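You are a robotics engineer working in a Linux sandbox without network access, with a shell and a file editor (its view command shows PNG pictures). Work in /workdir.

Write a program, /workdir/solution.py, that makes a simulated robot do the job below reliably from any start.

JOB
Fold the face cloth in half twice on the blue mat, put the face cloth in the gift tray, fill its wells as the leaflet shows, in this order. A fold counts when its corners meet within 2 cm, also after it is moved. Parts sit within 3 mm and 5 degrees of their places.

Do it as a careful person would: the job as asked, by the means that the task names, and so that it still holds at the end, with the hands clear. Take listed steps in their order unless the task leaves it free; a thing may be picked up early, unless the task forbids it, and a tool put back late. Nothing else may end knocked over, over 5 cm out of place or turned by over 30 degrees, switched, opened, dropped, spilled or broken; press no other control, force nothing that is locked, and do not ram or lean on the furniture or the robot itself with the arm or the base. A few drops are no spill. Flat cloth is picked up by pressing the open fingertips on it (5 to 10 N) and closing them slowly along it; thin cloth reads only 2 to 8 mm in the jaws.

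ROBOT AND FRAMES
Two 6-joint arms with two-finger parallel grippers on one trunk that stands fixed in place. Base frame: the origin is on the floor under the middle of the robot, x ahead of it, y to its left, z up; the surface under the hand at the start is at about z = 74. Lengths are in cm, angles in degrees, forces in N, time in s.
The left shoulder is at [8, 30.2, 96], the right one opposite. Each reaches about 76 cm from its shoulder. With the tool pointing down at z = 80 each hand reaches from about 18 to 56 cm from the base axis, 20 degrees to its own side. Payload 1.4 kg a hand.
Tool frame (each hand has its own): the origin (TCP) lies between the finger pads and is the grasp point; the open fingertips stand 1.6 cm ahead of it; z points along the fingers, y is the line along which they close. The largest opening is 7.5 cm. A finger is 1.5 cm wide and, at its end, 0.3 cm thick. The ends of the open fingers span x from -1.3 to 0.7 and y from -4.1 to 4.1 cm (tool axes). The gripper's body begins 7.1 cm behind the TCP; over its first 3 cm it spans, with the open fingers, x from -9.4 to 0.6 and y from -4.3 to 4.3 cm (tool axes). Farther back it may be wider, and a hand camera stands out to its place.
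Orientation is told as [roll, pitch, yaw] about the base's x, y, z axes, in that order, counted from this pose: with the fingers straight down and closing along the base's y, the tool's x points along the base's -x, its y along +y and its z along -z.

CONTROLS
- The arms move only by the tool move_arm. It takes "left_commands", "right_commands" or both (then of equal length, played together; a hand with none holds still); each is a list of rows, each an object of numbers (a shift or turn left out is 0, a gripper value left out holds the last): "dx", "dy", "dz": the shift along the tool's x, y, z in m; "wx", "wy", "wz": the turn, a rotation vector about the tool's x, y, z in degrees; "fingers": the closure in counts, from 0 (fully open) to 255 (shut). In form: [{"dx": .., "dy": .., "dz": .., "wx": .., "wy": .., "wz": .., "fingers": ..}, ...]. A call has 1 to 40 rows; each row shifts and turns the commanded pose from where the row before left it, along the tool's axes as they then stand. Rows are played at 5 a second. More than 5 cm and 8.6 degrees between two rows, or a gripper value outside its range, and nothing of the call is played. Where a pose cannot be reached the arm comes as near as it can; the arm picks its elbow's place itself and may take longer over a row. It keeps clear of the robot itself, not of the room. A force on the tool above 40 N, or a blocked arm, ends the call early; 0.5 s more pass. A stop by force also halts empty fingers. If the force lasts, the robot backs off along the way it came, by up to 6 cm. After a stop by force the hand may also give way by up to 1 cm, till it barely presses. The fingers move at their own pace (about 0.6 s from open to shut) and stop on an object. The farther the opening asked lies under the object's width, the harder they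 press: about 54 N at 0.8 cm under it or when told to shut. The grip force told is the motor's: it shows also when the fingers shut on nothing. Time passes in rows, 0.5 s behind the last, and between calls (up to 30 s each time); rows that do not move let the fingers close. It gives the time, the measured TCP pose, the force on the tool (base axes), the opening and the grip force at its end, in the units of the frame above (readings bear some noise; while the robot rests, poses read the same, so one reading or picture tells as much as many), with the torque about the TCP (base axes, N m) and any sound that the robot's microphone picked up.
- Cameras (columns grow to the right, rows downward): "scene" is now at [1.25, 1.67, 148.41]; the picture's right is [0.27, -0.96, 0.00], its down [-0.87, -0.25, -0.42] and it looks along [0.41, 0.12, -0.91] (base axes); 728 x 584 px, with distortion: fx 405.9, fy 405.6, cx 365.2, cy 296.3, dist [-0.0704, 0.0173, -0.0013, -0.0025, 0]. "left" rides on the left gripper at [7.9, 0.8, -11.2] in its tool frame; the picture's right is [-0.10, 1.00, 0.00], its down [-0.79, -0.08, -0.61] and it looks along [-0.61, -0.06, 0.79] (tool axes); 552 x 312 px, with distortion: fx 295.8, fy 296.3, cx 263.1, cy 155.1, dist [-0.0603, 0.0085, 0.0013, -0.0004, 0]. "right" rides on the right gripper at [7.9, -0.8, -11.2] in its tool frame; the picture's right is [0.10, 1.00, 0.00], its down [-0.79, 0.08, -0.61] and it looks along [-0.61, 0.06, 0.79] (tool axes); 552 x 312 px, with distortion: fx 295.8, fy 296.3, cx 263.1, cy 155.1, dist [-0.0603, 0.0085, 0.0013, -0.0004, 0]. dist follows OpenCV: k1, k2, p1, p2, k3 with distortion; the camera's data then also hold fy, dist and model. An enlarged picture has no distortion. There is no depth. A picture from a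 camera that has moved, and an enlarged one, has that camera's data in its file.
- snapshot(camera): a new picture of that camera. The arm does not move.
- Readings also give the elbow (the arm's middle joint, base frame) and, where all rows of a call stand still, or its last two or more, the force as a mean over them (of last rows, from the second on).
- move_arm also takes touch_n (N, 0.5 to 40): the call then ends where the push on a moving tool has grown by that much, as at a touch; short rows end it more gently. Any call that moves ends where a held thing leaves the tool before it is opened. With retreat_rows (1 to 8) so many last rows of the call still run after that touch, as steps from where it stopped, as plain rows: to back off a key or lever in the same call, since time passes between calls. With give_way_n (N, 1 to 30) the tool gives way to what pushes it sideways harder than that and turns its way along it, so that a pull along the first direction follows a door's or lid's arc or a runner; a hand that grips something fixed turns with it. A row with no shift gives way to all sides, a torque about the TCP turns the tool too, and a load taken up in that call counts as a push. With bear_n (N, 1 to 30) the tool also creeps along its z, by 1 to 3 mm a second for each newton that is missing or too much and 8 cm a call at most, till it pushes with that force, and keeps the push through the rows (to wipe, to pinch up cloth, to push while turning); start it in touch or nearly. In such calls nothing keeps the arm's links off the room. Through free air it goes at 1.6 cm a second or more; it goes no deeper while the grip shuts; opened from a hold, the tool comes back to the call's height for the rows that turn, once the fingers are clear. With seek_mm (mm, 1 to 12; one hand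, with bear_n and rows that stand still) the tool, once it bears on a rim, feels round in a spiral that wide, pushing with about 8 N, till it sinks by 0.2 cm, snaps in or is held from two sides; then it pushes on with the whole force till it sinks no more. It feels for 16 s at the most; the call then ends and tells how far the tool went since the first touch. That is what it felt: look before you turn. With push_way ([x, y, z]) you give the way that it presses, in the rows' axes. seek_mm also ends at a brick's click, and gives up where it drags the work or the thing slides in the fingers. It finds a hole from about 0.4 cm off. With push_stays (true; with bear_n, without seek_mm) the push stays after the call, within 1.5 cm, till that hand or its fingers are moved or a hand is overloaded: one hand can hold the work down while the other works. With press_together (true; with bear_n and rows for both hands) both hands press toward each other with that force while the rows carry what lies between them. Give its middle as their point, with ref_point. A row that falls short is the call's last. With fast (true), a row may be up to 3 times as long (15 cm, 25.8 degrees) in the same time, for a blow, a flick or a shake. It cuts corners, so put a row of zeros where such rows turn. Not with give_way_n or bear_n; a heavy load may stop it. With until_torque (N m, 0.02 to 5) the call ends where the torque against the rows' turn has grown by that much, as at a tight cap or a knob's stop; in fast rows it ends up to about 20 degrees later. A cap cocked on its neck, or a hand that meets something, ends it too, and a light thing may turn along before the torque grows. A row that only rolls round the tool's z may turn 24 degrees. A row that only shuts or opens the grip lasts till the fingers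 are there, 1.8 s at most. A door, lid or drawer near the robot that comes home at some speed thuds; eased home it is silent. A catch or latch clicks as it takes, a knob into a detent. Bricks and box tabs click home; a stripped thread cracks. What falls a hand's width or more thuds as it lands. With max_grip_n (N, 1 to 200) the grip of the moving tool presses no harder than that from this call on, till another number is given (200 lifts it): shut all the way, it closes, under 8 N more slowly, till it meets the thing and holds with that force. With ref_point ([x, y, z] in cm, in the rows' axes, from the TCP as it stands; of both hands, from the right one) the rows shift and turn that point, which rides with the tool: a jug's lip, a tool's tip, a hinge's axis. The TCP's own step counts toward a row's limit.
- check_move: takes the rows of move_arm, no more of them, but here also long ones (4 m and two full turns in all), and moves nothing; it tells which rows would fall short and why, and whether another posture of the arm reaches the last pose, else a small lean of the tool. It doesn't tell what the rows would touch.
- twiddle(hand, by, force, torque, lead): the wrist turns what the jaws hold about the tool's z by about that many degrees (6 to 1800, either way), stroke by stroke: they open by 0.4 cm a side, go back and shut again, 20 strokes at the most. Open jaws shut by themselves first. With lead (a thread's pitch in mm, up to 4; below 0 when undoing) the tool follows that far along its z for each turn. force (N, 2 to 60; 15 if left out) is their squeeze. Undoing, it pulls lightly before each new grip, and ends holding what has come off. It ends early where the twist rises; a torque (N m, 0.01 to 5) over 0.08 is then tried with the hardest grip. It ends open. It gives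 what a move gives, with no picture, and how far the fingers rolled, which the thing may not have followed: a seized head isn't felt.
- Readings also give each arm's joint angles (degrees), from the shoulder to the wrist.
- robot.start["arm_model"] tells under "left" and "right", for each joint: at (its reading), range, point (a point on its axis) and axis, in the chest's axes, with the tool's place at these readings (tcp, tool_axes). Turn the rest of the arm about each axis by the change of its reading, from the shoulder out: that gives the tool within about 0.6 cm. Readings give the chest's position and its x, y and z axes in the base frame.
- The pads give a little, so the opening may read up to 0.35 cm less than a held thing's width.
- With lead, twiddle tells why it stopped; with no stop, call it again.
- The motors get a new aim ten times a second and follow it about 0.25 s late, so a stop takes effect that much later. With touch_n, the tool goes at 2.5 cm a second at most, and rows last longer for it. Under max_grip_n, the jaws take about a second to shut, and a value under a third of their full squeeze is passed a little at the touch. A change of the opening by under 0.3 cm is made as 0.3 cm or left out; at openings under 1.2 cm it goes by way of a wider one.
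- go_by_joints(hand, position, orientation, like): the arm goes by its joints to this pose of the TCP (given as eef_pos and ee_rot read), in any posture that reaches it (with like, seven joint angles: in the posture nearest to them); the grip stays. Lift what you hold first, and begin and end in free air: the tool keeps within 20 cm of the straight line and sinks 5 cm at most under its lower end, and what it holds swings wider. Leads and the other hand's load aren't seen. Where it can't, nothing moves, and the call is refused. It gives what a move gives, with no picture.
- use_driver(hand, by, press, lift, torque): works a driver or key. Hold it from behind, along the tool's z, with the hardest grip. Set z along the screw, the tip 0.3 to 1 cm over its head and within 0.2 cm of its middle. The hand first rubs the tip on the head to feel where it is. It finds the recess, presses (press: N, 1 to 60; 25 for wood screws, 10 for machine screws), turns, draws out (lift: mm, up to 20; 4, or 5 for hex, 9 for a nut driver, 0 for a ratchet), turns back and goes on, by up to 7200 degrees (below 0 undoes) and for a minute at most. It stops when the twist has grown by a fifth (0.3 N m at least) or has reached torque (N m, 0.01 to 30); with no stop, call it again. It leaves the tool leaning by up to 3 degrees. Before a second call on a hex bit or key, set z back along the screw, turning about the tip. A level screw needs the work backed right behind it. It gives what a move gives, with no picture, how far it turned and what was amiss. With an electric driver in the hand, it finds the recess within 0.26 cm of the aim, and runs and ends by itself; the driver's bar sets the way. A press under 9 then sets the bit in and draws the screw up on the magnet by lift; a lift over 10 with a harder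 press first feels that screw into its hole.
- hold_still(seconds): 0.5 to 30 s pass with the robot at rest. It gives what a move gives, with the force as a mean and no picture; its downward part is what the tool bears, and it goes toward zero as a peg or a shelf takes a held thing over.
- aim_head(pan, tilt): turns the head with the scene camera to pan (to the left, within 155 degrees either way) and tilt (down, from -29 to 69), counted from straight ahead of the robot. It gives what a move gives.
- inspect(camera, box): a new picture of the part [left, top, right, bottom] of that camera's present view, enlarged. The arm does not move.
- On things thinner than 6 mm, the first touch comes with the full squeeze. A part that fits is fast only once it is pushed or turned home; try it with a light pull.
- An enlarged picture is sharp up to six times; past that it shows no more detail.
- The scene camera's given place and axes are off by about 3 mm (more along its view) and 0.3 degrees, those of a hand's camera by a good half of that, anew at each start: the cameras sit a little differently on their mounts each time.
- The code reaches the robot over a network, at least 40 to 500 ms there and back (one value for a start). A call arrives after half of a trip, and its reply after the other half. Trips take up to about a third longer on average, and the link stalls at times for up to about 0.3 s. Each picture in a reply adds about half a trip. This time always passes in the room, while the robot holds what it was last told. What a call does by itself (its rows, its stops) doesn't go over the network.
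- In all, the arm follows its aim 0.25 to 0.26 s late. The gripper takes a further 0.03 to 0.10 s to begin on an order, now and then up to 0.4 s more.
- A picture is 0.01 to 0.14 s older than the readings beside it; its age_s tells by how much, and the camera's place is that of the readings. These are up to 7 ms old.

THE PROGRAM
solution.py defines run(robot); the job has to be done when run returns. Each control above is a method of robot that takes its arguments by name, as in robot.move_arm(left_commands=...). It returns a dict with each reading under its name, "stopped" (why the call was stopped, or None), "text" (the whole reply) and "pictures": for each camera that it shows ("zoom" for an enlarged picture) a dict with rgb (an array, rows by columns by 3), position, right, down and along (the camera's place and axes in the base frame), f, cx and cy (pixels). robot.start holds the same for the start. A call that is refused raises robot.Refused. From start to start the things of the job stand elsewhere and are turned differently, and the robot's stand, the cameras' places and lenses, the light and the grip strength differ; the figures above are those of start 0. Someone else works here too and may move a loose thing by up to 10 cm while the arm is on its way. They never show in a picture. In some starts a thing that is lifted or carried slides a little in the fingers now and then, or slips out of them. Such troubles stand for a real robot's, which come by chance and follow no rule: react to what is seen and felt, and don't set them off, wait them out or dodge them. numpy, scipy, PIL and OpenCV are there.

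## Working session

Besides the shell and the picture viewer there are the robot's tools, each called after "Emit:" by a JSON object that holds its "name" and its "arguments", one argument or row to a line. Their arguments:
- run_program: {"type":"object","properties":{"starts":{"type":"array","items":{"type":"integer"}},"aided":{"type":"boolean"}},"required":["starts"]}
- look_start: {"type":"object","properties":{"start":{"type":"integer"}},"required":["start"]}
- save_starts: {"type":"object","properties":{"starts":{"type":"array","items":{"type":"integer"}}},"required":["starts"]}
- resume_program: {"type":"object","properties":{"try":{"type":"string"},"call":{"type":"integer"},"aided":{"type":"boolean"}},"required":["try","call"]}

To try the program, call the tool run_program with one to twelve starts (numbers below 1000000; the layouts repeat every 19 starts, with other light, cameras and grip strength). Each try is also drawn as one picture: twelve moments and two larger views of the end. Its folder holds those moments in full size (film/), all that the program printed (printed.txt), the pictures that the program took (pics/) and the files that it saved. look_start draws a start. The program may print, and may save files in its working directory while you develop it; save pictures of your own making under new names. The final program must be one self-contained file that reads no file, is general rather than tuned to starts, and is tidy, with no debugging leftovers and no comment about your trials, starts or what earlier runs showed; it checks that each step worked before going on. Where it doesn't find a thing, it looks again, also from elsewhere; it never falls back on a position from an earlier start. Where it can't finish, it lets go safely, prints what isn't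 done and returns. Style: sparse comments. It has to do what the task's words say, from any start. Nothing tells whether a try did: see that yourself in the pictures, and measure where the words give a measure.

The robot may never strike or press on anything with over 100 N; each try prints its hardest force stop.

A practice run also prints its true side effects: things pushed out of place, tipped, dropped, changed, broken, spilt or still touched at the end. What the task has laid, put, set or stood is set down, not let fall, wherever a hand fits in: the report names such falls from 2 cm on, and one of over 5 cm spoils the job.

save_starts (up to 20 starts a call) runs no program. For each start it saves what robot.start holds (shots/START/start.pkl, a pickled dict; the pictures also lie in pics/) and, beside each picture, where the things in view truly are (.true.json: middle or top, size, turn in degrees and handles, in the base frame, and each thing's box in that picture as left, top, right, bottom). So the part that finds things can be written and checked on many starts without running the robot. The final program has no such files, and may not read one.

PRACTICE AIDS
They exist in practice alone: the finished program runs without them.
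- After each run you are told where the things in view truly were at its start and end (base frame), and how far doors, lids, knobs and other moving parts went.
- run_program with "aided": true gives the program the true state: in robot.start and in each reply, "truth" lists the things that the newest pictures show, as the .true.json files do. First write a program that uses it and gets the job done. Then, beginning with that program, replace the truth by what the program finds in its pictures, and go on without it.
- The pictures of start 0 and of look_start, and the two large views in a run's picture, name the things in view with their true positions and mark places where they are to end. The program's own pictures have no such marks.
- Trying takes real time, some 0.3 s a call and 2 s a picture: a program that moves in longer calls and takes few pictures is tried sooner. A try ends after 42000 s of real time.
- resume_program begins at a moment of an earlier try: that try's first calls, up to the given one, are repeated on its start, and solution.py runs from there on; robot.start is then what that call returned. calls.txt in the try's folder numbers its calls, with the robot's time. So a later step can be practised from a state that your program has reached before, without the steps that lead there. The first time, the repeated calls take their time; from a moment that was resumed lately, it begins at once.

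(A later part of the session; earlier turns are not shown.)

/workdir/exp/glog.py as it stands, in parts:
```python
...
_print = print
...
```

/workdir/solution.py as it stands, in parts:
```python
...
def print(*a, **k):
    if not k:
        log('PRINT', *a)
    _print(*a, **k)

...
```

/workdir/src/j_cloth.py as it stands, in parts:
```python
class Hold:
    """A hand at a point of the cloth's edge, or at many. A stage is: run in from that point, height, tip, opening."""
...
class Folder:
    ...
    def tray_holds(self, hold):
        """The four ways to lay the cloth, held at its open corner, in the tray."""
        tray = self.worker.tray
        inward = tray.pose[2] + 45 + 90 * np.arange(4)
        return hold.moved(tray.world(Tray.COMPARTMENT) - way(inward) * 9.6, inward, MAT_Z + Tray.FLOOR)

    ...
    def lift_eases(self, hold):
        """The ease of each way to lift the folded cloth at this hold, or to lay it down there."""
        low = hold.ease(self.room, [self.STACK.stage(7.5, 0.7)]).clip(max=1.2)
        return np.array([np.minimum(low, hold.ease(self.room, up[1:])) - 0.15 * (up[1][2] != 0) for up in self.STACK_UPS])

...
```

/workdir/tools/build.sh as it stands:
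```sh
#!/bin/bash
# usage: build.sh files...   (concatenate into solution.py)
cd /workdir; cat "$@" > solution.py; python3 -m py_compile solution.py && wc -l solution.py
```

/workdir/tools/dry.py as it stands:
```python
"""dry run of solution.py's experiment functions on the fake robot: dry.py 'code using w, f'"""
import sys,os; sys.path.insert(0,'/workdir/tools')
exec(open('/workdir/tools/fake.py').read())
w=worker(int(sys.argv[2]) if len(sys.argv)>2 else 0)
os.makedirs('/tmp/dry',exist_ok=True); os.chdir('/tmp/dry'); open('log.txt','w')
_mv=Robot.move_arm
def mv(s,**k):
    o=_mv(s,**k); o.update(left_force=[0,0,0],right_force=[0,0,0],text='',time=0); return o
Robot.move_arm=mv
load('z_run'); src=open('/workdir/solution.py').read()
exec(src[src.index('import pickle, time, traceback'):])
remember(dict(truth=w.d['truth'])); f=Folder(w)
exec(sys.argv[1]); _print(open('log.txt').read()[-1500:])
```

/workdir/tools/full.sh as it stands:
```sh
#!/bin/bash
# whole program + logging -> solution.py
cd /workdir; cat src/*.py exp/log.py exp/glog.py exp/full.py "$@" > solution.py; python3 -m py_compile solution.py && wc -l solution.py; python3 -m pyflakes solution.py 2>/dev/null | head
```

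```bash
cd /workdir; cat src/a_geom.py | head -30; cat src/c_motion.py
```

```text
import copy
from contextlib import suppress
from itertools import product

import cv2
import numpy as np
from scipy import ndimage as ndi
from scipy.optimize import least_squares
from scipy.spatial.transform import Rotation

UP = np.array([0.0, 0.0, 1.0])
DOWN_POSE = np.diag([-1.0, 1.0, -1.0])


def unit(v):
    v = np.asarray(v, float)
    return v / np.maximum(np.linalg.norm(v, axis=-1, keepdims=True), 1e-9)


def dist(a, b):
    return np.linalg.norm(np.subtract(a, b), axis=-1)


def dot(a, b):
    return (a * b).sum(-1)


def wrap(angle, period=360.0):
    return (angle + period / 2) % period - period / 2



class Mishap(Exception):
    """A step did not work."""


def persist(step, back_off, done, most):
    """Repeats a step until the work is done, and backs off after each mishap."""
    mishap = None
    for _ in range(most):
        try:
            if mishap:
                print('Trying again, as %s.' % mishap)
                back_off()
            mishap = None
            step()
        except Mishap as raised:
            mishap = raised
        if done():
            return
    raise mishap or Mishap('the tries ran out')


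class Hand:
    """One arm. Its joints read with constant errors, which are learnt from its camera's pictures of the tray."""
    # Joint offsets, turn and shift of the arm's base, turn and shift of the camera's mount.
    FAULT_SPREAD = np.array([0.6, 0.6, 0.7, 2.5, 2.5, 3.0] + [0.3] * 3 + [0.5] * 3 + [0.2] * 6)
    PLAY = np.array([0.25] * 3 + [0.1] * 3)

    def __init__(self, name, start):
        self.name, self.side = name, 1 if name == 'left' else -1
        self.kin = Kinematics(start['arm_model'][name], np.array(start['chest position'], float))
        self.fault, self.looks, self.load = np.zeros(18), [], None
        self.read(start)
        self.resync()
        self.width = self.opening

    def forget(self):
        self.fault, self.looks = np.zeros(18), []
        self.p, self.R = self.reading
        self.resync()

    def read(self, reply):
        self.reading = np.array(reply[self.name + '_eef_pos'], float), from_rpy(reply[self.name + '_ee_rot'])
        self.opening, self.grip = float(reply[self.name + '_opening']), float(reply[self.name + '_gripper_force'])
        self.p, self.R = self.true(*self.reading, self.fault)

    def resync(self):
        self.order, self.aim = self.reading, (self.p, self.R)

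    def true(self, p, R, fault):
        """Where the tool truly is when it is read at this pose."""
        _, points, axes = self.kin.chain(p, R)
        spins = [axis * offset for axis, offset in zip(axes, fault)]
        for point, spin in zip(points[::-1] + [at((40, 0), MAT_Z)], spins[::-1] + [fault[6:9]]):
            Q = from_rotvec(spin)
            p, R = point + apply(Q, p - point), Q @ R
        return p + fault[9:12], R

    def told(self, p, R, rounds=4):
        """The pose to ask for, to get the tool truly to this one."""
        q, Q = p, R
        for _ in range(rounds):
            a, A = self.true(q, Q, self.fault)
            q, Q = q + p - a, R @ A.swapaxes(-1, -2) @ Q
        return q, Q

    def margin(self, p, R):
        return self.kin.margin(*self.told(p, R, 1))

    def camera(self, mount, reading, fault):
        p, R = self.true(*reading, fault)
        return p + R @ (mount[0] + fault[15:]), R @ from_rotvec(fault[12:15]) @ mount[1]

    def learn(self, view, covariance):
        """Takes in a picture whose camera has been put in its true place."""
        def misses(fault):
            found = [fault / self.FAULT_SPREAD]
            for view, weight in self.looks:
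                p, R = self.camera(view.mount, view.reading, fault)
                found.append(weight @ np.r_[to_rotvec(R @ view.R.T), p - view.pos])
            return np.concatenate(found)
        self.looks.append((view, np.linalg.cholesky(np.linalg.inv(covariance + np.diag(self.PLAY ** 2))).T))
        self.fault = least_squares(misses, self.fault, loss='soft_l1', f_scale=2, diff_step=1e-4, max_nfev=8).x
        self.p, self.R = self.true(*self.reading, self.fault)
        self.aim = self.true(*self.order, self.fault)

    def rows_to(self, order, count, width):
        (start, axes), rows = self.order, []
        whole = to_rotvec(axes.T @ order[1])
        for share in np.arange(1, count + 1) / count:
            p, R = self.order
            q, Q = self.kin.within_reach(start + (order[0] - start) * share, axes @ from_rotvec(whole * share))
            shift, spin = R.T @ (q - p), to_rotvec(R.T @ Q)
            shift, spin = (v * min(1, most / (np.linalg.norm(v) + 1e-9)) for v, most in ((shift, 4.95), (spin, 8.5)))
            rows.append(dict(zip(('dx', 'dy', 'dz', 'wx', 'wy', 'wz'), np.r_[(shift / 100).round(5), spin.round(2)].tolist())))
            if width != self.width:
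                rows[-1]['fingers'] = counts(self.width + (width - self.width) * share)
            self.order = p + R @ shift, R @ from_rotvec(spin)
        self.width = width
        return rows


def counts(width):
    return int(round(255 * (1 - np.clip(width, 0, 7.5) / 7.5)))


class Body:
    """The robot's calls, in true poses."""

    def __init__(self, robot):
        self.robot = robot
        self.hands = self.left, self.right = Hand('left', robot.start), Hand('right', robot.start)

    def note(self, reply):
        for hand in self.hands:
            if hand.name + '_eef_pos' in reply:
                hand.read(reply)
        return reply

    def play(self, rows, may_stop=False, **options):
        for first in range(0, max(map(len, rows.values())), 40):
            commands = {hand.name + '_commands': some[first:first + 40] for hand, some in rows.items()}
            try:
                reply = self.note(self.robot.move_arm(**commands, **options))
            except self.robot.Refused as refusal:
                reply = {'stopped': 'a move was refused: %s' % refusal}
            stop = reply['stopped'] or next((key for key in reply if 'out of reach' in key), None)
            if stop or 'bear_n' in options:
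                for hand in rows:
                    hand.resync()
            if stop and not may_stop:
                raise Mishap(stop)
            if stop:
                return stop

    def move(self, paths, step=4.3, spin=7.5, **options):
        """Straight lines through {hand: [(place, axes), ...]}, the hands in step; a third entry is the opening."""
        rows = {hand: [] for hand in paths}
        for goals in zip(*paths.values()):
            orders = [hand.told(np.asarray(goal[0], float), goal[1]) for hand, goal in zip(paths, goals)]
            count = max(max(dist(p, hand.order[0]) / step, np.linalg.norm(to_rotvec(hand.order[1].T @ R)) / spin)
                        for hand, (p, R) in zip(paths, orders))
            for hand, goal, order in zip(paths, goals, orders):
                rows[hand] += hand.rows_to(order, max(1, int(np.ceil(count))), goal[2] if len(goal) > 2 else hand.width)
                hand.aim = np.asarray(goal[0], float), goal[1]
        return self.play(rows, **options)

    def go(self, hand, p, R=None, **options):
        return self.move({hand: [(p, hand.aim[1] if R is None else R)]}, **options)

    def stay(self, hand, count, **options):
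        return self.play({hand: [{'dx': 0.0}] * count}, **options)

    def hold_still(self, seconds):
        self.note(self.robot.hold_still(seconds=seconds))

    def jaws(self, hands, width, **options):
        for hand in hands:
            hand.width = width
        return self.play({hand: [{'fingers': counts(width)}] for hand in hands}, **options)

    def settle(self, hands, within=0.12, rounds=3):
        """Makes up for what the soft joints leave the tools short of their aims."""
        aims = {hand: [hand.aim] for hand in hands}
        for _ in range(rounds):
            if all(dist(hand.p, hand.aim[0]) < within for hand in hands):
                break
            for hand in hands:
                hand.resync()
            self.move(aims, may_stop=True)

    def snap(self, hand=None):
        camera = hand.name if hand else 'scene'
        view = View(self.note(self.robot.snapshot(camera=camera))['pictures'][camera])
        if hand:
            p, R = view.reading = hand.reading
            view.mount = R.T @ (view.pos - p), R.T @ view.R
            view.pos, view.R = hand.camera(view.mount, view.reading, hand.fault)
        return view

    def zoom(self, view, points, pad=6):
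        px = view.project(np.reshape(points, (-1, 3)))
        lo = np.clip(px.min(0) - pad, 0, [view.w - 20, view.h - 20])
        hi = np.clip(px.max(0) + pad, lo + 19, [view.w - 1, view.h - 1])
        box = [int(lo[0]), int(lo[1]), int(hi[0]), int(hi[1])]
        return View(self.note(self.robot.inspect(camera='scene', box=box))['pictures']['zoom'])
```

```bash
cd /workdir; tools/full.sh; cat > /tmp/d2.txt <<'EOF'

for hw in f.ridge_ways[:16:1]:
    h=Hold(*hw,np.array([30.,10.]),45)
    e=f.lift_eases(f.tray_holds(h)).max(0)
    if e.max()>0.3: _print('ease',hw[0].name,hw[1:],e)
EOF
for n in 0 10 12; do python3 tools/dry.py "$(cat tools/dry1.txt /tmp/d2.txt)" $n 2>&1 | grep "^fold\|^tray\|Error\|Mishap\|^ease"; done; tools/build.sh src/*.py
```

```text
2649 solution.py
fold1 25 247 1 0.0 [array([28.5,  8.8]), array([28.5, 36.8])]
fold2 40 366
tray 2 3
tray 58 513
ease left (0, 0) [-1.4 -8.5 -0.2  1.1]
ease left (0, 15) [-2.3 -8.7 -0.4  1.1]
ease left (0, 30) [ -2.5 -12.3  -1.4   1. ]
ease left (2, 30) [-2.1  1.2 -2.3 -8.8]
ease right (0, 0) [ 1.1  1.2 -7.8  1.2]
ease right (0, 15) [ 1.2  0.3 -8.2  1.2]
ease right (0, 30) [ 1.  -1.2 -8.6  1. ]
ease right (0, -15) [ 1.1  1.2 -7.6  1.1]
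ease right (2, 0) [-7.2  1.1  1.1  1.1]
ease right (2, 15) [-7.6  1.2  1.2  1.1]
ease right (2, 30) [-8.1  1.2  1.2  1.1]
ease right (2, -15) [-7.1  0.6 -1.4  0.6]
fold1 25 256 1 0.0 [array([36.5, 12.5]), array([36.5, 40.5])]
fold2 40 379
tray 2 3
tray 58 526
ease left (0, 0) [ 1.1 -7.1  0.8  1.1]
ease left (0, 15) [ 1.1 -7.5 -0.2  1.2]
ease left (0, 30) [ 1.  -8.3 -1.9  1. ]
ease left (0, -15) [-0.3 -6.9  1.2 -0.3]
ease left (2, 0) [ 1.  -3.8  1.  -6.6]
ease left (2, 15) [ 1.1  1.2  1.1 -6.9]
ease left (2, 30) [-0.9  1.2  1.2 -7.5]
ease left (2, -15) [ 0.6 -9.9 -2.  -6.4]
ease right (0, 0) [ 1.1  1.  -8.4  1.1]
ease right (0, 15) [ 1.2  1.1 -8.6  0.9]
ease right (0, 30) [ 1.   1.  -8.9 -0.3]
ease right (0, -15) [ 0.9  0.2 -8.3  1.2]
ease right (2, 0) [-8.1  1.  -2.7  0.9]
ease right (2, 15) [-8.3  1.   1.2  1.1]
ease right (2, 30) [-8.7 -0.2  1.2  1.2]
ease right (2, -15) [-8.   0.6 -8.9  0.2]
Mishap: two corners of the cloth could not be got at
2396 solution.py
```

Emit:
{"name": "run_program", "arguments": {
  "starts": [513,514,515,516,517,518,519,520,521,522,523,524],
  "aided": false
}}

```text
start 513: the program ran to its end; ended at 618 s after 367 calls; force stops 0; side effects: none; picture: runs/051_start513/film.png
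truly, at the start (base frame, cm): face cloth middle [45.6, 27.1, 76.1], its own corners [[46.9, 34.5, 74.4], [40.1, 27.3, 74.3], [44.8, 13.0, 74.3], [54.4, 34.1, 74.4]], 34% lying open; blue mat top [57.2, 22.0, 74.0], turned 90.0 degrees; gift tray top [37.0, -9.7, 74.5], turned 95.0 degrees; gift tray middle [43.5, -9.1, 75.4], turned -85.0 degrees; bath oil bottle middle [40.7, 49.9, 78.7], turned -36.0 degrees; balm tin middle [43.1, 42.6, 75.4], turned 86.0 degrees; bath fizzer middle [44.4, 63.6, 76.5], turned 33.0 degrees; lilac soap middle [51.5, 64.0, 77.2], turned -8.0 degrees; nail brush middle [48.8, 44.1, 76.2], turned -83.0 degrees; goods board middle [40.9, 57.4, 74.4], turned -93.0 degrees
truly, at the end (base frame, cm): face cloth middle [36.6, -8.7, 76.1], its own corners [[30.2, -2.5, 76.9], [30.1, -3.3, 74.8], [28.6, -3.2, 76.1], [29.4, -2.9, 76.5]], 24% lying open; blue mat top [57.2, 22.0, 74.0], turned 90.0 degrees; gift tray top [37.1, -9.7, 74.5], turned 95.0 degrees; gift tray middle [43.5, -9.2, 75.4], turned -85.0 degrees; bath oil bottle middle [55.8, -2.0, 78.3], turned -66.0 degrees; balm tin middle [56.4, -8.0, 75.9], turned 12.0 degrees; bath fizzer middle [56.8, -14.2, 76.1], turned -72.0 degrees; lilac soap middle [49.7, -3.8, 76.8], turned -85.0 degrees; nail brush middle [50.5, -13.1, 76.2], turned -86.0 degrees; teal t-shirt middle [42.2, -79.0, 76.2], its own corners (two of the hem, then the upper outer ends) [[37.1, -81.3, 74.3], [42.6, -78.4, 74.2], [45.4, -85.2, 74.1], [37.8, -67.5, 74.1]], the middle of its top edge [46.7, -75.5, 74.2], 22% lying open
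The cloth is folded and in the tray, and the wells are filled.

start 514: the program ran to its end; ended at 735 s after 375 calls; force stops 0; side effects: none; picture: runs/051_start514/film.png
truly, at the start (base frame, cm): face cloth middle [34.3, 17.5, 76.2], its own corners [[35.4, 25.1, 74.8], [28.9, 17.5, 74.3], [34.0, 3.3, 74.3], [42.2, 24.9, 74.4]], 33% lying open; blue mat top [52.2, 22.0, 74.0], turned 90.0 degrees; gift tray top [28.3, -13.9, 74.5], turned 93.0 degrees; gift tray middle [34.8, -13.6, 75.4], turned -87.0 degrees; bath oil bottle middle [30.9, 39.8, 77.8], turned 45.0 degrees; balm tin middle [29.3, 50.2, 76.3], turned 160.0 degrees; bath fizzer middle [21.6, 63.4, 76.5], turned 139.0 degrees; lilac soap middle [44.6, 64.3, 77.2], turned 126.0 degrees; nail brush middle [42.6, 43.8, 76.4], turned 56.0 degrees; goods board middle [33.0, 55.0, 74.4], turned -90.0 degrees
truly, at the end (base frame, cm): face cloth middle [28.9, -14.0, 76.2], its own corners [[35.0, -20.9, 77.2], [34.6, -19.5, 75.2], [35.7, -19.5, 76.6], [36.6, -19.4, 77.3]], 24% lying open; blue mat top [52.2, 22.0, 74.0], turned 90.0 degrees; gift tray top [28.4, -13.9, 74.5], turned 93.0 degrees; gift tray middle [34.8, -13.6, 75.4], turned -87.0 degrees; bath oil bottle middle [47.1, -6.6, 78.3], turned -37.0 degrees; balm tin middle [47.6, -12.6, 75.9], turned 121.0 degrees; bath fizzer middle [47.8, -19.0, 76.1], turned 91.0 degrees; lilac soap middle [41.3, -8.3, 76.8], turned 93.0 degrees; nail brush middle [41.7, -17.8, 76.2], turned 94.0 degrees; teal t-shirt middle [37.2, -79.0, 76.2], its own corners (two of the hem, then the upper outer ends) [[32.1, -81.3, 74.3], [37.6, -78.4, 74.2], [40.4, -85.2, 74.1], [32.8, -67.5, 74.1]], the middle of its top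 edge [41.7, -75.5, 74.2], 22% lying open
Trying again, as stopped in row 2 (left hand): the held thing left the tool; the commanded pose is now the measured one.
Trying again, as stopped in row 2 (left hand): the held thing left the tool; the commanded pose is now the measured one.
Trying again, as stopped in row 2 (left hand): the held thing left the tool; the commanded pose is now the measured one.
The cloth is folded and in the tray, and the wells are filled.

start 515: the program ran to its end; ended at 710 s after 380 calls; force stops 0; side effects: none; picture: runs/051_start515/film.png
truly, at the start (base frame, cm): face cloth middle [37.6, 26.1, 76.2], its own corners [[39.1, 33.0, 74.3], [32.2, 25.8, 74.3], [38.3, 12.5, 74.8], [45.4, 33.9, 74.4]], 33% lying open; blue mat top [52.2, 32.0, 74.0], turned 90.0 degrees; gift tray top [26.8, 0.9, 74.5], turned 96.0 degrees; gift tray middle [33.3, 1.6, 75.4], turned -84.0 degrees; bath oil bottle middle [38.3, 64.3, 78.7], turned 126.0 degrees; balm tin middle [34.3, 51.0, 75.4], turned 40.0 degrees; bath fizzer middle [30.9, 69.9, 76.5], turned 87.0 degrees; lilac soap middle [42.8, 74.5, 77.2], turned -133.0 degrees; nail brush middle [28.9, 59.2, 76.6], turned 22.0 degrees; goods board middle [33.5, 64.6, 74.4], turned -85.0 degrees
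truly, at the end (base frame, cm): face cloth middle [27.6, 0.7, 75.8], its own corners [[34.2, -5.3, 76.8], [34.5, -4.9, 74.8], [35.4, -4.9, 75.4], [34.5, -4.9, 76.1]], 26% lying open; blue mat top [52.2, 32.0, 74.0], turned 90.0 degrees; gift tray top [26.9, 0.9, 74.5], turned 96.0 degrees; gift tray middle [33.3, 1.6, 75.4], turned -84.0 degrees; bath oil bottle middle [45.3, 9.3, 78.3], turned 127.0 degrees; balm tin middle [45.8, 3.1, 75.9], turned -34.0 degrees; bath fizzer middle [46.6, -3.0, 76.1], turned 41.0 degrees; lilac soap middle [39.5, 7.1, 76.8], turned 97.0 degrees; nail brush middle [40.5, -2.1, 76.2], turned -83.0 degrees; teal t-shirt middle [37.2, -69.0, 76.2], its own corners (two of the hem, then the upper outer ends) [[32.1, -71.3, 74.3], [37.6, -68.4, 74.2], [40.4, -75.2, 74.1], [32.8, -57.5, 74.1]], the middle of its top edge [41.7, -65.5, 74.2], 22% lying open
The cloth is folded and in the tray, and the wells are filled.

start 516: the program ran to its end; ended at 1059 s after 565 calls; force stops 0; side effects: none; picture: runs/051_start516/film.png
truly, at the start (base frame, cm): face cloth middle [38.0, 17.7, 76.2], its own corners [[41.5, 24.7, 74.3], [33.3, 19.3, 74.3], [34.2, 3.9, 74.3], [48.1, 21.7, 74.5]], 33% lying open; blue mat top [52.2, 17.0, 74.0], turned 90.0 degrees; gift tray top [31.8, -14.4, 74.5], turned 75.0 degrees; gift tray middle [38.1, -16.0, 75.4], turned -105.0 degrees; bath oil bottle middle [28.8, 32.2, 77.8], turned -138.0 degrees; balm tin middle [24.7, 39.6, 76.0], turned 166.0 degrees; bath fizzer middle [33.1, 61.0, 76.1], turned 176.0 degrees; lilac soap middle [45.6, 55.7, 77.2], turned -45.0 degrees; nail brush middle [37.7, 32.6, 75.7], turned -44.0 degrees; goods board middle [33.0, 50.0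, 74.4], turned -90.0 degrees
truly, at the end (base frame, cm): face cloth middle [32.2, -16.4, 75.8], its own corners [[37.3, -23.9, 76.9], [36.8, -23.4, 74.8], [38.2, -23.5, 75.5], [37.4, -24.1, 76.0]], 25% lying open; blue mat top [52.2, 17.0, 74.0], turned 90.0 degrees; gift tray top [32.1, -14.4, 74.5], turned 76.0 degrees; gift tray middle [38.4, -16.0, 75.4], turned -104.0 degrees; bath oil bottle middle [52.3, -13.1, 78.3], turned -134.0 degrees; balm tin middle [50.9, -18.9, 75.9], turned 93.0 degrees; bath fizzer middle [49.3, -25.1, 76.1], turned -93.0 degrees; lilac soap middle [46.0, -12.9, 76.8], turned -104.0 degrees; nail brush middle [43.5, -22.1, 76.2], turned -104.0 degrees
Trying again, as the left fingers did not catch the cloth well.
Trying again, as the tin is held too low.
Trying again, as stopped in row 1 (left hand): the held thing left the tool; the commanded pose is now the measured one.
Trying again, as stopped in row 23 (left hand): the held thing left the tool; the commanded pose is now the measured one.
Trying again, as the fizzer does not sit in its well.
Trying again, as the fizzer is not where it was.
The cloth is folded and in the tray, and the wells are filled.

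start 517: the program ran to its end; ended at 652 s after 339 calls; force stops 0; side effects: none; picture: runs/051_start517/film.png
truly, at the start (base frame, cm): face cloth middle [38.9, 7.5, 76.0], its own corners [[41.4, 14.5, 74.3], [33.5, 8.8, 74.3], [36.0, -6.7, 74.3], [49.2, 13.2, 74.4]], 35% lying open; blue mat top [52.2, 12.0, 74.0], turned 90.0 degrees; gift tray top [28.5, -19.0, 74.5], turned 98.0 degrees; gift tray middle [35.0, -18.1, 75.4], turned -82.0 degrees; bath oil bottle middle [27.9, 30.5, 77.8], turned 175.0 degrees; balm tin middle [36.3, 29.6, 75.4], turned -171.0 degrees; bath fizzer middle [40.6, 51.4, 76.5], turned -91.0 degrees; lilac soap middle [27.6, 53.6, 77.2], turned -163.0 degrees; nail brush middle [34.5, 36.7, 76.6], turned 157.0 degrees; goods board middle [35.8, 45.2, 74.4], turned -90.0 degrees
truly, at the end (base frame, cm): face cloth middle [28.4, -19.8, 75.7], its own corners [[22.2, -26.4, 76.6], [22.8, -27.1, 74.8], [23.2, -27.8, 75.5], [22.7, -27.7, 76.0]], 26% lying open; blue mat top [52.2, 12.0, 74.0], turned 90.0 degrees; gift tray top [28.6, -18.9, 74.5], turned 98.0 degrees; gift tray middle [35.1, -18.0, 75.4], turned -82.0 degrees; bath oil bottle middle [46.8, -10.0, 78.3], turned 55.0 degrees; balm tin middle [47.7, -16.2, 75.9], turned 85.0 degrees; bath fizzer middle [48.4, -22.2, 76.1], turned -31.0 degrees; lilac soap middle [41.0, -12.3, 76.8], turned 98.0 degrees; nail brush middle [42.3, -21.6, 76.2], turned -82.0 degrees
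The cloth is folded and in the tray, and the wells are filled.

start 518: the program ran to its end; ended at 642 s after 372 calls; force stops 0; side effects: none; picture: runs/051_start518/film.png
truly, at the start (base frame, cm): face cloth middle [34.0, 16.0, 76.2], its own corners [[36.6, 23.2, 74.4], [28.7, 16.7, 74.3], [31.8, 3.0, 76.2], [44.2, 21.4, 74.4]], 34% lying open; blue mat top [52.2, 22.0, 74.0], turned 90.0 degrees; gift tray top [32.3, -7.3, 74.5], turned 86.0 degrees; gift tray middle [38.8, -7.8, 75.4], turned -94.0 degrees; bath oil bottle middle [24.4, 37.4, 77.8], turned -69.0 degrees; balm tin middle [37.2, 38.7, 75.4], turned -76.0 degrees; bath fizzer middle [20.2, 68.6, 76.1], turned -158.0 degrees; lilac soap middle [41.8, 60.8, 77.2], turned -74.0 degrees; nail brush middle [43.9, 47.4, 76.6], turned 7.0 degrees; goods board middle [33.8, 57.7, 74.4], turned -98.0 degrees
truly, at the end (base frame, cm): face cloth middle [32.8, -5.9, 75.8], its own corners [[27.3, 1.4, 76.4], [26.0, 0.4, 74.8], [25.3, 0.1, 75.7], [26.7, 1.3, 75.7]], 26% lying open; blue mat top [52.2, 22.0, 74.0], turned 90.0 degrees; gift tray top [32.4, -7.3, 74.5], turned 86.0 degrees; gift tray middle [38.9, -7.7, 75.4], turned -94.0 degrees; bath oil bottle middle [52.0, -2.3, 78.3], turned 171.0 degrees; balm tin middle [51.6, -8.6, 75.9], turned -150.0 degrees; bath fizzer middle [51.1, -14.6, 76.1], turned -113.0 degrees; lilac soap middle [45.8, -3.3, 76.8], turned 86.0 degrees; nail brush middle [45.2, -12.9, 76.2], turned -94.0 degrees; teal t-shirt middle [37.2, -79.0, 76.2], its own corners (two of the hem, then the upper outer ends) [[32.1, -81.3, 74.3], [37.6, -78.4, 74.2], [40.4, -85.2, 74.1], [32.8, -67.5, 74.1]], the middle of its top edge [41.7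, -75.5, 74.2], 22% lying open
Trying again, as the left fingers did not catch the cloth well.
Trying again, as the left fingers did not catch the cloth well.
The cloth is folded and in the tray, and the wells are filled.

start 519: the program ran to its end; ended at 661 s after 388 calls; force stops 0; side effects: none; picture: runs/051_start519/film.png
truly, at the start (base frame, cm): face cloth middle [38.9, 13.5, 76.2], its own corners [[39.0, 21.3, 74.7], [33.6, 13.0, 74.3], [41.7, -0.3, 74.3], [46.5, 21.3, 74.5]], 33% lying open; blue mat top [52.2, 12.0, 74.0], turned 90.0 degrees; gift tray top [30.9, -19.9, 74.5], turned 79.0 degrees; gift tray middle [37.2, -21.2, 75.4], turned -101.0 degrees; bath oil bottle middle [32.7, 29.2, 77.8], turned 142.0 degrees; balm tin middle [43.2, 27.7, 75.4], turned -120.0 degrees; bath fizzer middle [25.2, 49.8, 76.5], turned -57.0 degrees; lilac soap middle [39.6, 54.0, 77.2], turned -158.0 degrees; nail brush middle [43.1, 45.7, 76.6], turned 8.0 degrees; goods board middle [37.8, 46.6, 74.4], turned -83.0 degrees
truly, at the end (base frame, cm): face cloth middle [30.6, -19.6, 76.3], its own corners [[35.0, -27.5, 76.9], [35.3, -26.0, 75.2], [35.5, -26.4, 76.7], [37.3, -26.3, 76.5]], 24% lying open; blue mat top [52.2, 12.0, 74.0], turned 90.0 degrees; gift tray top [31.2, -19.6, 74.5], turned 78.0 degrees; gift tray middle [37.6, -21.0, 75.4], turned -102.0 degrees; bath oil bottle middle [51.3, -17.7, 78.3], turned 82.0 degrees; balm tin middle [50.1, -23.5, 75.9], turned -121.0 degrees; bath fizzer middle [48.8, -29.6, 76.1], turned -27.0 degrees; lilac soap middle [45.1, -17.7, 76.8], turned 77.0 degrees; nail brush middle [43.0, -26.8, 76.2], turned 78.0 degrees
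The cloth is folded and in the tray, and the wells are filled.

start 520: the program ran to its end; ended at 615 s after 356 calls; force stops 0; side effects: none; picture: runs/051_start520/film.png
truly, at the start (base frame, cm): face cloth middle [35.1, 10.2, 76.2], its own corners [[35.1, 17.6, 74.3], [30.1, 9.0, 74.3], [39.6, -3.3, 74.3], [41.7, 18.8, 74.4]], 33% lying open; blue mat top [52.2, 17.0, 74.0], turned 90.0 degrees; gift tray top [29.7, -16.2, 74.5], turned 91.0 degrees; gift tray middle [36.2, -16.1, 75.4], turned -89.0 degrees; bath oil bottle middle [37.0, 46.6, 78.7], turned 50.0 degrees; balm tin middle [39.7, 32.8, 75.4], turned -127.0 degrees; bath fizzer middle [46.6, 59.9, 76.1], turned 124.0 degrees; lilac soap middle [38.8, 58.1, 77.2], turned -35.0 degrees; nail brush middle [29.2, 39.3, 76.4], turned 116.0 degrees; goods board middle [35.3, 49.9, 74.4], turned -94.0 degrees
truly, at the end (base frame, cm): face cloth middle [29.8, -16.3, 75.8], its own corners [[35.6, -22.8, 77.1], [35.7, -23.2, 74.8], [36.7, -22.5, 75.8], [37.4, -22.5, 76.4]], 26% lying open; blue mat top [52.2, 17.0, 74.0], turned 90.0 degrees; gift tray top [29.8, -16.2, 74.5], turned 91.0 degrees; gift tray middle [36.3, -16.1, 75.4], turned -89.0 degrees; bath oil bottle middle [49.0, -9.8, 78.3], turned 5.0 degrees; balm tin middle [49.1, -15.8, 75.9], turned -156.0 degrees; bath fizzer middle [49.1, -22.2, 76.1], turned 78.0 degrees; lilac soap middle [42.9, -11.3, 76.8], turned -89.0 degrees; nail brush middle [42.9, -20.7, 76.2], turned 90.0 degrees
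The cloth is folded and in the tray, and the wells are filled.

start 521: the program ran to its end; ended at 673 s after 392 calls; force stops 0; side effects: none; picture: runs/051_start521/film.png
truly, at the start (base frame, cm): face cloth middle [34.2, 9.8, 76.2], its own corners [[36.8, 16.9, 74.8], [28.9, 10.5, 74.3], [31.7, -4.2, 74.3], [43.5, 15.4, 74.4]], 33% lying open; blue mat top [52.2, 12.0, 74.0], turned 90.0 degrees; gift tray top [32.2, -21.6, 74.5], turned 91.0 degrees; gift tray middle [38.7, -21.5, 75.4], turned -89.0 degrees; bath oil bottle middle [42.5, 29.4, 77.8], turned 71.0 degrees; balm tin middle [32.7, 27.6, 75.4], turned 137.0 degrees; bath fizzer middle [20.2, 55.8, 76.2], turned -132.0 degrees; lilac soap middle [43.5, 55.9, 77.0], turned -76.0 degrees; nail brush middle [24.9, 33.7, 76.3], turned -118.0 degrees; goods board middle [34.2, 45.4, 74.4], turned -91.0 degrees
truly, at the end (base frame, cm): face cloth middle [31.0, -22.3, 75.8], its own corners [[25.3, -28.7, 76.8], [24.4, -28.2, 74.8], [24.6, -29.5, 75.5], [24.5, -29.1, 76.0]], 25% lying open; blue mat top [52.2, 12.0, 74.0], turned 90.0 degrees; gift tray top [32.5, -21.6, 74.5], turned 91.0 degrees; gift tray middle [39.0, -21.5, 75.4], turned -89.0 degrees; bath oil bottle middle [51.6, -15.2, 78.3], turned 26.0 degrees; balm tin middle [51.7, -21.1, 76.4], turned 78.0 degrees; bath fizzer middle [51.9, -27.3, 76.1], turned 139.0 degrees; lilac soap middle [45.6, -16.6, 76.8], turned -90.0 degrees; nail brush middle [45.7, -26.0, 76.2], turned -88.0 degrees
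Trying again, as the brush is not where it was.
The cloth is folded and in the tray, and the wells are filled.

start 522: the program ran to its end; ended at 604 s after 365 calls; force stops 0; side effects: none; picture: runs/051_start522/film.png
truly, at the start (base frame, cm): face cloth middle [39.0, 22.8, 76.0], its own corners [[40.0, 30.3, 74.4], [33.3, 22.9, 74.3], [39.5, 8.5, 74.3], [47.5, 30.5, 74.4]], 35% lying open; blue mat top [52.2, 27.0, 74.0], turned 90.0 degrees; gift tray top [29.3, -0.3, 74.5], turned 70.0 degrees; gift tray middle [35.4, -2.5, 75.4], turned -110.0 degrees; bath oil bottle middle [41.9, 60.7, 78.7], turned 41.0 degrees; balm tin middle [44.7, 43.9, 75.4], turned -49.0 degrees; bath fizzer middle [18.2, 61.1, 76.1], turned 58.0 degrees; lilac soap middle [29.8, 70.7, 77.0], turned 80.0 degrees; nail brush middle [31.8, 53.6, 76.6], turned 55.0 degrees; goods board middle [33.0, 60.0, 74.4], turned -90.0 degrees
truly, at the end (base frame, cm): face cloth middle [29.1, 0.0, 76.2], its own corners [[26.9, 8.1, 77.4], [27.2, 7.4, 74.8], [26.5, 8.5, 75.8], [25.4, 8.3, 77.3]], 24% lying open; blue mat top [52.2, 27.0, 74.0], turned 90.0 degrees; gift tray top [29.3, -0.3, 74.5], turned 70.0 degrees; gift tray middle [35.4, -2.5, 75.4], turned -110.0 degrees; bath oil bottle middle [49.6, -1.0, 78.3], turned 12.0 degrees; balm tin middle [47.4, -6.6, 75.9], turned -94.0 degrees; bath fizzer middle [45.4, -12.6, 76.1], turned 55.0 degrees; lilac soap middle [43.2, -0.4, 76.8], turned -109.0 degrees; nail brush middle [40.0, -9.2, 76.2], turned -111.0 degrees; teal t-shirt middle [37.2, -74.0, 76.2], its own corners (two of the hem, then the upper outer ends) [[32.1, -76.3, 74.3], [37.6, -73.4, 74.2], [40.4, -80.2, 74.1], [32.8,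 -62.5, 74.1]], the middle of its top edge [41.7, -70.5, 74.2], 22% lying open
The cloth is folded and in the tray, and the wells are filled.

start 523: the program ran to its end; ended at 671 s after 371 calls; force stops 0; side effects: none; picture: runs/051_start523/film.png
truly, at the start (base frame, cm): face cloth middle [41.5, 27.1, 76.3], its own corners [[46.2, 32.0, 74.3], [37.2, 29.1, 74.3], [36.1, 14.2, 74.3], [51.7, 30.0, 74.4]], 31% lying open; blue mat top [62.2, 27.0, 74.0], turned 90.0 degrees; gift tray top [40.9, -1.0, 74.5], turned 73.0 degrees; gift tray middle [47.1, -3.0, 75.4], turned -107.0 degrees; bath oil bottle middle [43.0, 58.2, 78.7], turned -131.0 degrees; balm tin middle [35.7, 51.4, 76.3], turned -60.0 degrees; bath fizzer middle [42.0, 64.5, 76.5], turned 114.0 degrees; lilac soap middle [49.3, 65.7, 77.2], turned 178.0 degrees; nail brush middle [44.5, 48.3, 76.4], turned 105.0 degrees; goods board middle [43.5, 59.6, 74.4], turned -91.0 degrees
truly, at the end (base frame, cm): face cloth middle [40.1, -1.1, 75.9], its own corners [[31.9, -3.9, 76.8], [32.1, -4.8, 74.8], [31.2, -5.2, 75.4], [31.9, -5.3, 76.1]], 25% lying open; blue mat top [62.2, 27.0, 74.0], turned 90.0 degrees; gift tray top [41.1, -1.1, 74.5], turned 73.0 degrees; gift tray middle [47.3, -3.0, 75.4], turned -107.0 degrees; bath oil bottle middle [61.4, -0.9, 78.3], turned -162.0 degrees; balm tin middle [59.6, -6.8, 75.9], turned -90.0 degrees; bath fizzer middle [57.6, -12.6, 76.1], turned 54.0 degrees; lilac soap middle [55.1, -0.5, 76.8], turned 73.0 degrees; nail brush middle [52.3, -9.5, 76.2], turned 73.0 degrees; teal t-shirt middle [47.2, -74.0, 76.2], its own corners (two of the hem, then the upper outer ends) [[42.1, -76.3, 74.3], [47.6, -73.4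, 74.2], [50.4, -80.2, 74.1], [42.8, -62.5, 74.1]], the middle of its top edge [51.7, -70.5, 74.2], 22% lying open
The cloth is folded and in the tray, and the wells are filled.

start 524: the program ran to its end; ended at 603 s after 316 calls; force stops 0; side effects: none; picture: runs/051_start524/film.png
truly, at the start (base frame, cm): face cloth middle [38.2, 19.2, 76.2], its own corners [[37.5, 26.8, 74.3], [33.0, 17.9, 74.3], [42.8, 5.6, 74.3], [44.3, 28.1, 74.5]], 33% lying open; blue mat top [52.2, 17.0, 74.0], turned 90.0 degrees; gift tray top [26.0, -17.1, 74.5], turned 87.0 degrees; gift tray middle [32.5, -17.3, 75.4], turned -93.0 degrees; bath oil bottle middle [44.3, 44.1, 78.7], turned -103.0 degrees; balm tin middle [29.5, 42.0, 76.3], turned 19.0 degrees; lilac soap middle [44.4, 57.4, 77.2], turned 151.0 degrees; nail brush middle [44.8, 32.7, 75.7], turned 145.0 degrees; goods board middle [32.7, 49.1, 74.4], turned -88.0 degrees
truly, at the end (base frame, cm): face cloth middle [27.0, -17.2, 76.2], its own corners [[32.4, -24.5, 76.7], [33.6, -20.2, 74.8], [33.0, -23.8, 76.0], [33.6, -24.0, 76.9]], 23% lying open; blue mat top [52.2, 17.0, 74.0], turned 90.0 degrees; gift tray top [26.1, -17.1, 74.5], turned 87.0 degrees; gift tray middle [32.6, -17.4, 75.4], turned -93.0 degrees; bath oil bottle middle [45.7, -11.8, 78.3], turned -146.0 degrees; balm tin middle [45.5, -17.9, 75.9], turned -71.0 degrees; bath fizzer middle [45.1, -24.1, 76.1], turned 87.0 degrees; lilac soap middle [39.5, -13.0, 76.8], turned 87.0 degrees; nail brush middle [39.1, -22.4, 76.2], turned 87.0 degrees
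The cloth is folded and in the tray, and the wells are filled.
```

```bash
cd /workdir; cp solution.py old/solution_051.py; cat > /tmp/ends.py <<'EOF'
import numpy as np
C = {513:[[30.2, -2.5, 76.9], [30.1, -3.3, 74.8], [28.6, -3.2, 76.1], [29.4, -2.9, 76.5]],
514:[[35.0, -20.9, 77.2], [34.6, -19.5, 75.2], [35.7, -19.5, 76.6], [36.6, -19.4, 77.3]],
515:[[34.2, -5.3, 76.8], [34.5, -4.9, 74.8], [35.4, -4.9, 75.4], [34.5, -4.9, 76.1]],
516:[[37.3, -23.9, 76.9], [36.8, -23.4, 74.8], [38.2, -23.5, 75.5], [37.4, -24.1, 76.0]],
517:[[22.2, -26.4, 76.6], [22.8, -27.1, 74.8], [23.2, -27.8, 75.5], [22.7, -27.7, 76.0]],
518:[[27.3, 1.4, 76.4], [26.0, 0.4, 74.8], [25.3, 0.1, 75.7], [26.7, 1.3, 75.7]],
519:[[35.0, -27.5, 76.9], [35.3, -26.0, 75.2], [35.5, -26.4, 76.7], [37.3, -26.3, 76.5]],
520:[[35.6, -22.8, 77.1], [35.7, -23.2, 74.8], [36.7, -22.5, 75.8], [37.4, -22.5, 76.4]],
521:[[25.3, -28.7, 76.8], [24.4, -28.2, 74.8], [24.6, -29.5, 75.5], [24.5, -29.1, 76.0]],
522:[[26.9, 8.1, 77.4], [27.2, 7.4, 74.8], [26.5, 8.5, 75.8], [25.4, 8.3, 77.3]],
523:[[31.9, -3.9, 76.8], [32.1, -4.8, 74.8], [31.2, -5.2, 75.4], [31.9, -5.3, 76.1]],
524:[[32.4, -24.5, 76.7], [33.6, -20.2, 74.8], [33.0, -23.8, 76.0], [33.6, -24.0, 76.9]]}
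for k,c in C.items():
    c=np.array(c)
    print(k,' '.join('%d%d:%.1f'%(i,j,np.linalg.norm((c[i]-c[j])[:2])) for i,j in ((1,2),(0,3),(0,1),(2,3),(0,2),(1,3))), '| max %.2f'%np.linalg.norm(c[:,None,:2]-c[:,:2],axis=-1).max())
EOF
python3 /tmp/ends.py; ls runs/051_start514; ls runs/051_start514/pics | wc -l
```

```text
513 12:1.5 03:0.9 01:0.8 23:0.9 02:1.7 13:0.8 | max 1.75
514 12:1.1 03:2.2 01:1.5 23:0.9 02:1.6 13:2.0 | max 2.19
515 12:0.9 03:0.5 01:0.5 23:0.9 02:1.3 13:0.0 | max 1.26
516 12:1.4 03:0.2 01:0.7 23:1.0 02:1.0 13:0.9 | max 1.40
517 12:0.8 03:1.4 01:0.9 23:0.5 02:1.7 13:0.6 | max 1.72
518 12:0.8 03:0.6 01:1.6 23:1.8 02:2.4 13:1.1 | max 2.39
519 12:0.4 03:2.6 01:1.5 23:1.8 02:1.2 13:2.0 | max 2.59
520 12:1.2 03:1.8 01:0.4 23:0.7 02:1.1 13:1.8 | max 1.84
521 12:1.3 03:0.9 01:1.0 23:0.4 02:1.1 13:0.9 | max 1.32
522 12:1.3 03:1.5 01:0.8 23:1.1 02:0.6 13:2.0 | max 2.01
523 12:1.0 03:1.4 01:0.9 23:0.7 02:1.5 13:0.5 | max 1.48
524 12:3.6 03:1.3 01:4.5 23:0.6 02:0.9 13:3.8 | max 4.46
calls.txt
film
film.png
pics
printed.txt
solution.py
292
```

View /workdir/runs/051_start521/film.png

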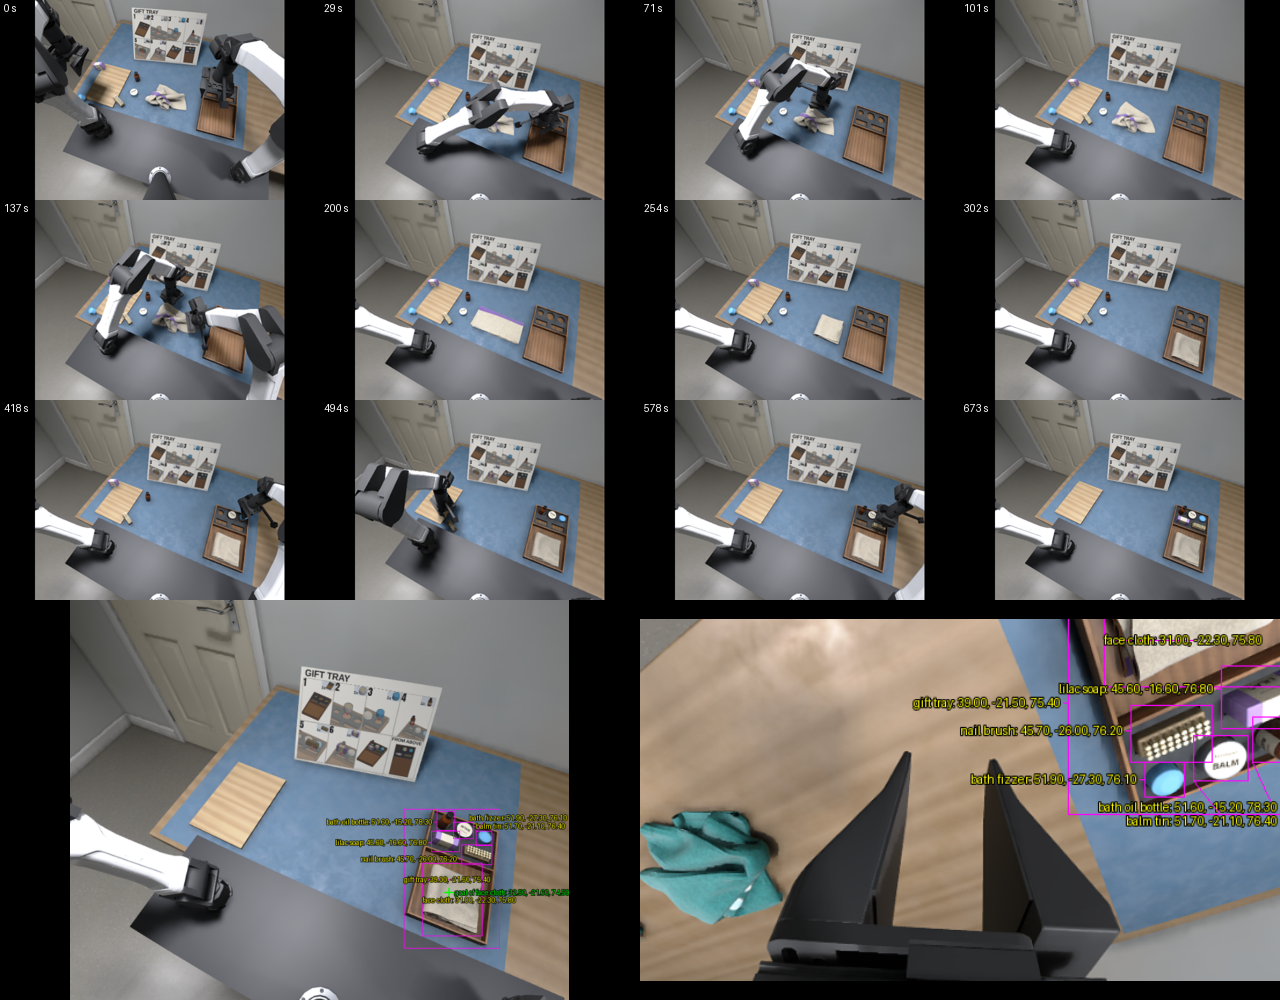

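```bash
cd /workdir; ls runs/051_start524/pics | grep png | sed -n 20,70p | tr '\n' ' '; echo; grep -n "" runs/051_start524/calls.txt | sed -n 105,160p | cut -c1-150
```

```text
034_zoom.png 036_scene.png 037_zoom.png 045_scene.png 046_zoom.png 047_scene.png 048_zoom.png 049_right.png 058_left.png 071_zoom.png 072_scene.png 073_zoom.png 075_zoom.png 076_zoom.png 080_zoom.png 084_zoom.png 091_zoom.png 092_zoom.png 093_zoom.png 094_scene.png 095_zoom.png 098_scene.png 099_zoom.png 100_left.png 110_left.png 115_zoom.png 117_zoom.png 119_zoom.png 126_zoom.png 127_zoom.png 128_zoom.png 129_scene.png 130_zoom.png 131_scene.png 132_zoom.png 135_scene.png 136_zoom.png 137_scene.png 138_zoom.png 150_zoom.png 151_scene.png 152_zoom.png 154_zoom.png 165_zoom.png 166_zoom.png 167_zoom.png 168_scene.png 169_zoom.png 170_zoom.png 171_zoom.png 172_zoom.png 
105:105 203.0 s inspect
106:106 203.4 s inspect
107:107 204.8 s snapshot
108:108 205.7 s inspect
109:109 206.5 s snapshot
110:110 207.3 s inspect
111:111 209.5 s move_arm
112:112 213.8 s move_arm
113:113 214.1 s snapshot
114:114 214.8 s inspect
115:115 215.2 s snapshot
116:116 216.3 s inspect
117:117 217.6 s move_arm
118:118 218.5 s move_arm
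119:119 219.5 s move_arm
120:120 221.6 s move_arm
121:121 223.7 s move_arm
122:122 227.6 s move_arm
123:123 228.5 s move_arm
124:124 231.9 s move_arm
125:125 232.8 s move_arm
126:126 237.5 s move_arm
127:127 237.7 s inspect
128:128 238.2 s snapshot
129:129 239.4 s inspect
130:130 243.1 s move_arm
131:131 243.4 s inspect
132:132 244.5 s move_arm
133:133 245.4 s move_arm
134:134 246.6 s move_arm
135:135 248.3 s move_arm
136:136 261.4 s move_arm
137:137 263.2 s move_arm
138:138 264.3 s move_arm
139:139 265.2 s move_arm
140:140 270.8 s move_arm
141:141 271.0 s inspect
142:142 271.5 s inspect
143:143 271.9 s inspect
144:144 273.1 s snapshot
145:145 274.1 s inspect
146:146 274.9 s inspect
147:147 275.4 s inspect
148:148 275.9 s inspect
149:149 277.4 s inspect
150:150 283.3 s move_arm
151:151 287.8 s move_arm
152:152 288.0 s snapshot
153:153 290.1 s move_arm
154:154 291.0 s move_arm
155:155 291.2 s snapshot
156:156 292.8 s move_arm
157:157 293.9 s move_arm
158:158 294.9 s move_arm
159:159 295.9 s move_arm
160:160 297.5 s move_arm
```

```bash
cd /workdir; cat > /tmp/m.py <<'EOF'
import glob, json, re, sys, numpy as np, cv2
rows=[]
for s in range(513,525):
    fs=sorted(glob.glob('runs/051_start%d/pics/*.png'%s))
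    # the tray check is the last enlarged picture before the first hand picture after the second fold
    names=[f.split('/')[-1][:-4] for f in fs]
    nums=[int(n.split('_')[0]) for n in names]
    # find pattern: scene, zoom, (gap>=8 calls) ... after two tray_moved looks
    cand=[i for i in range(len(fs)-6) if names[i].endswith('zoom') and nums[i]-nums[i-1]>=5 and names[i-1].endswith('zoom') and names[i-2].endswith('scene') and nums[i-2]-nums[i-3]==2 and names[i-4].endswith('scene')]
    i=cand[0] if cand else None
    print(s,[names[k] for k in cand][:4])
    if i is None: continue
    im=cv2.imread(fs[i]); h=330; im=cv2.resize(im,(int(im.shape[1]*h/im.shape[0]),h))
    t=np.zeros((h,330,3),np.uint8); t[:,:min(330,im.shape[1])]=im[:,:330]; cv2.putText(t,str(s),(5,20),0,0.7,(0,255,255),2); rows.append(t)
while len(rows)%4: rows.append(rows[0]*0)
cv2.imwrite('pics/t051.png',np.vstack([np.hstack(rows[i:i+4]) for i in range(0,len(rows),4)]))
EOF
python3 /tmp/m.py; ls runs/051_start524/film
```

```text
513 []
514 []
515 []
516 []
517 []
518 []
519 []
520 []
521 []
522 []
523 []
524 []
00_0s.png
01_30s.png
02_61s.png
03_92s.png
04_128s.png
05_171s.png
06_205s.png
07_261s.png
08_362s.png
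09_478s.png
10_535s.png
11_603s.pngTraceback (most recent call last):
  File "/tmp/m.py", line 16, in <module>
    cv2.imwrite('pics/t051.png',np.vstack([np.hstack(rows[i:i+4]) for i in range(0,len(rows),4)]))
                                ~~~~~~~~~^^^^^^^^^^^^^^^^^^^^^^^^^^^^^^^^^^^^^^^^^^^^^^^^^^^^^^^^
    return _nx.concatenate(arrs, 0, dtype=dtype, casting=casting)
           ~~~~~~~~~~~~~~~^^^^^^^^^^^^^^^^^^^^^^^^^^^^^^^^^^^^^^^
ValueError: need at least one array to concatenate
```

View /workdir/pics/t051.png

```text
The path /workdir/pics/t051.png does not exist. Please provide a valid path.
```

```bash
cd /workdir; cat > /tmp/m.py <<'EOF'
import glob, numpy as np, cv2
rows=[]
for s in (513,515,520,523,514,519,522,524,518):
    fs=sorted(glob.glob('runs/051_start%d/pics/*.png'%s))
    im=cv2.imread(fs[-6]); H,W=im.shape[:2]; im=im[int(H*.33):]
    k=min(430/im.shape[1],400/im.shape[0]); im=cv2.resize(im,None,fx=k,fy=k,interpolation=cv2.INTER_AREA)
    t=np.zeros((400,430,3),np.uint8); t[:im.shape[0],:im.shape[1]]=im[:400,:430]; cv2.putText(t,str(s),(5,20),0,0.7,(0,255,255),2); rows.append(t)
cv2.imwrite('pics/t051.png',np.vstack([np.hstack(rows[i:i+3]) for i in range(0,len(rows),3)]))
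fs=sorted(glob.glob('runs/051_start521/pics/*.png'))
print([f.split('/')[-1][:-4] for f in fs][50:110])
EOF
python3 /tmp/m.py
```

```text
['141_zoom', '146_zoom', '152_zoom', '153_zoom', '154_zoom', '155_scene', '156_zoom', '157_scene', '158_zoom', '161_scene', '162_zoom', '163_scene', '164_zoom', '176_zoom', '178_zoom', '189_zoom', '190_zoom', '191_zoom', '192_scene', '193_zoom', '194_zoom', '195_zoom', '196_zoom', '197_zoom', '200_right', '204_right', '211_right', '213_right', '223_zoom', '224_zoom', '225_zoom', '226_zoom', '227_zoom', '228_zoom', '232_left', '235_left', '243_left', '250_zoom', '251_zoom', '252_zoom', '253_zoom', '257_right', '260_right', '267_right', '270_right', '276_zoom', '277_zoom', '278_zoom', '279_zoom', '280_zoom', '281_zoom', '285_left', '288_left', '296_left', '298_left', '307_zoom', '308_zoom', '309_zoom', '310_zoom', '311_zoom']
```

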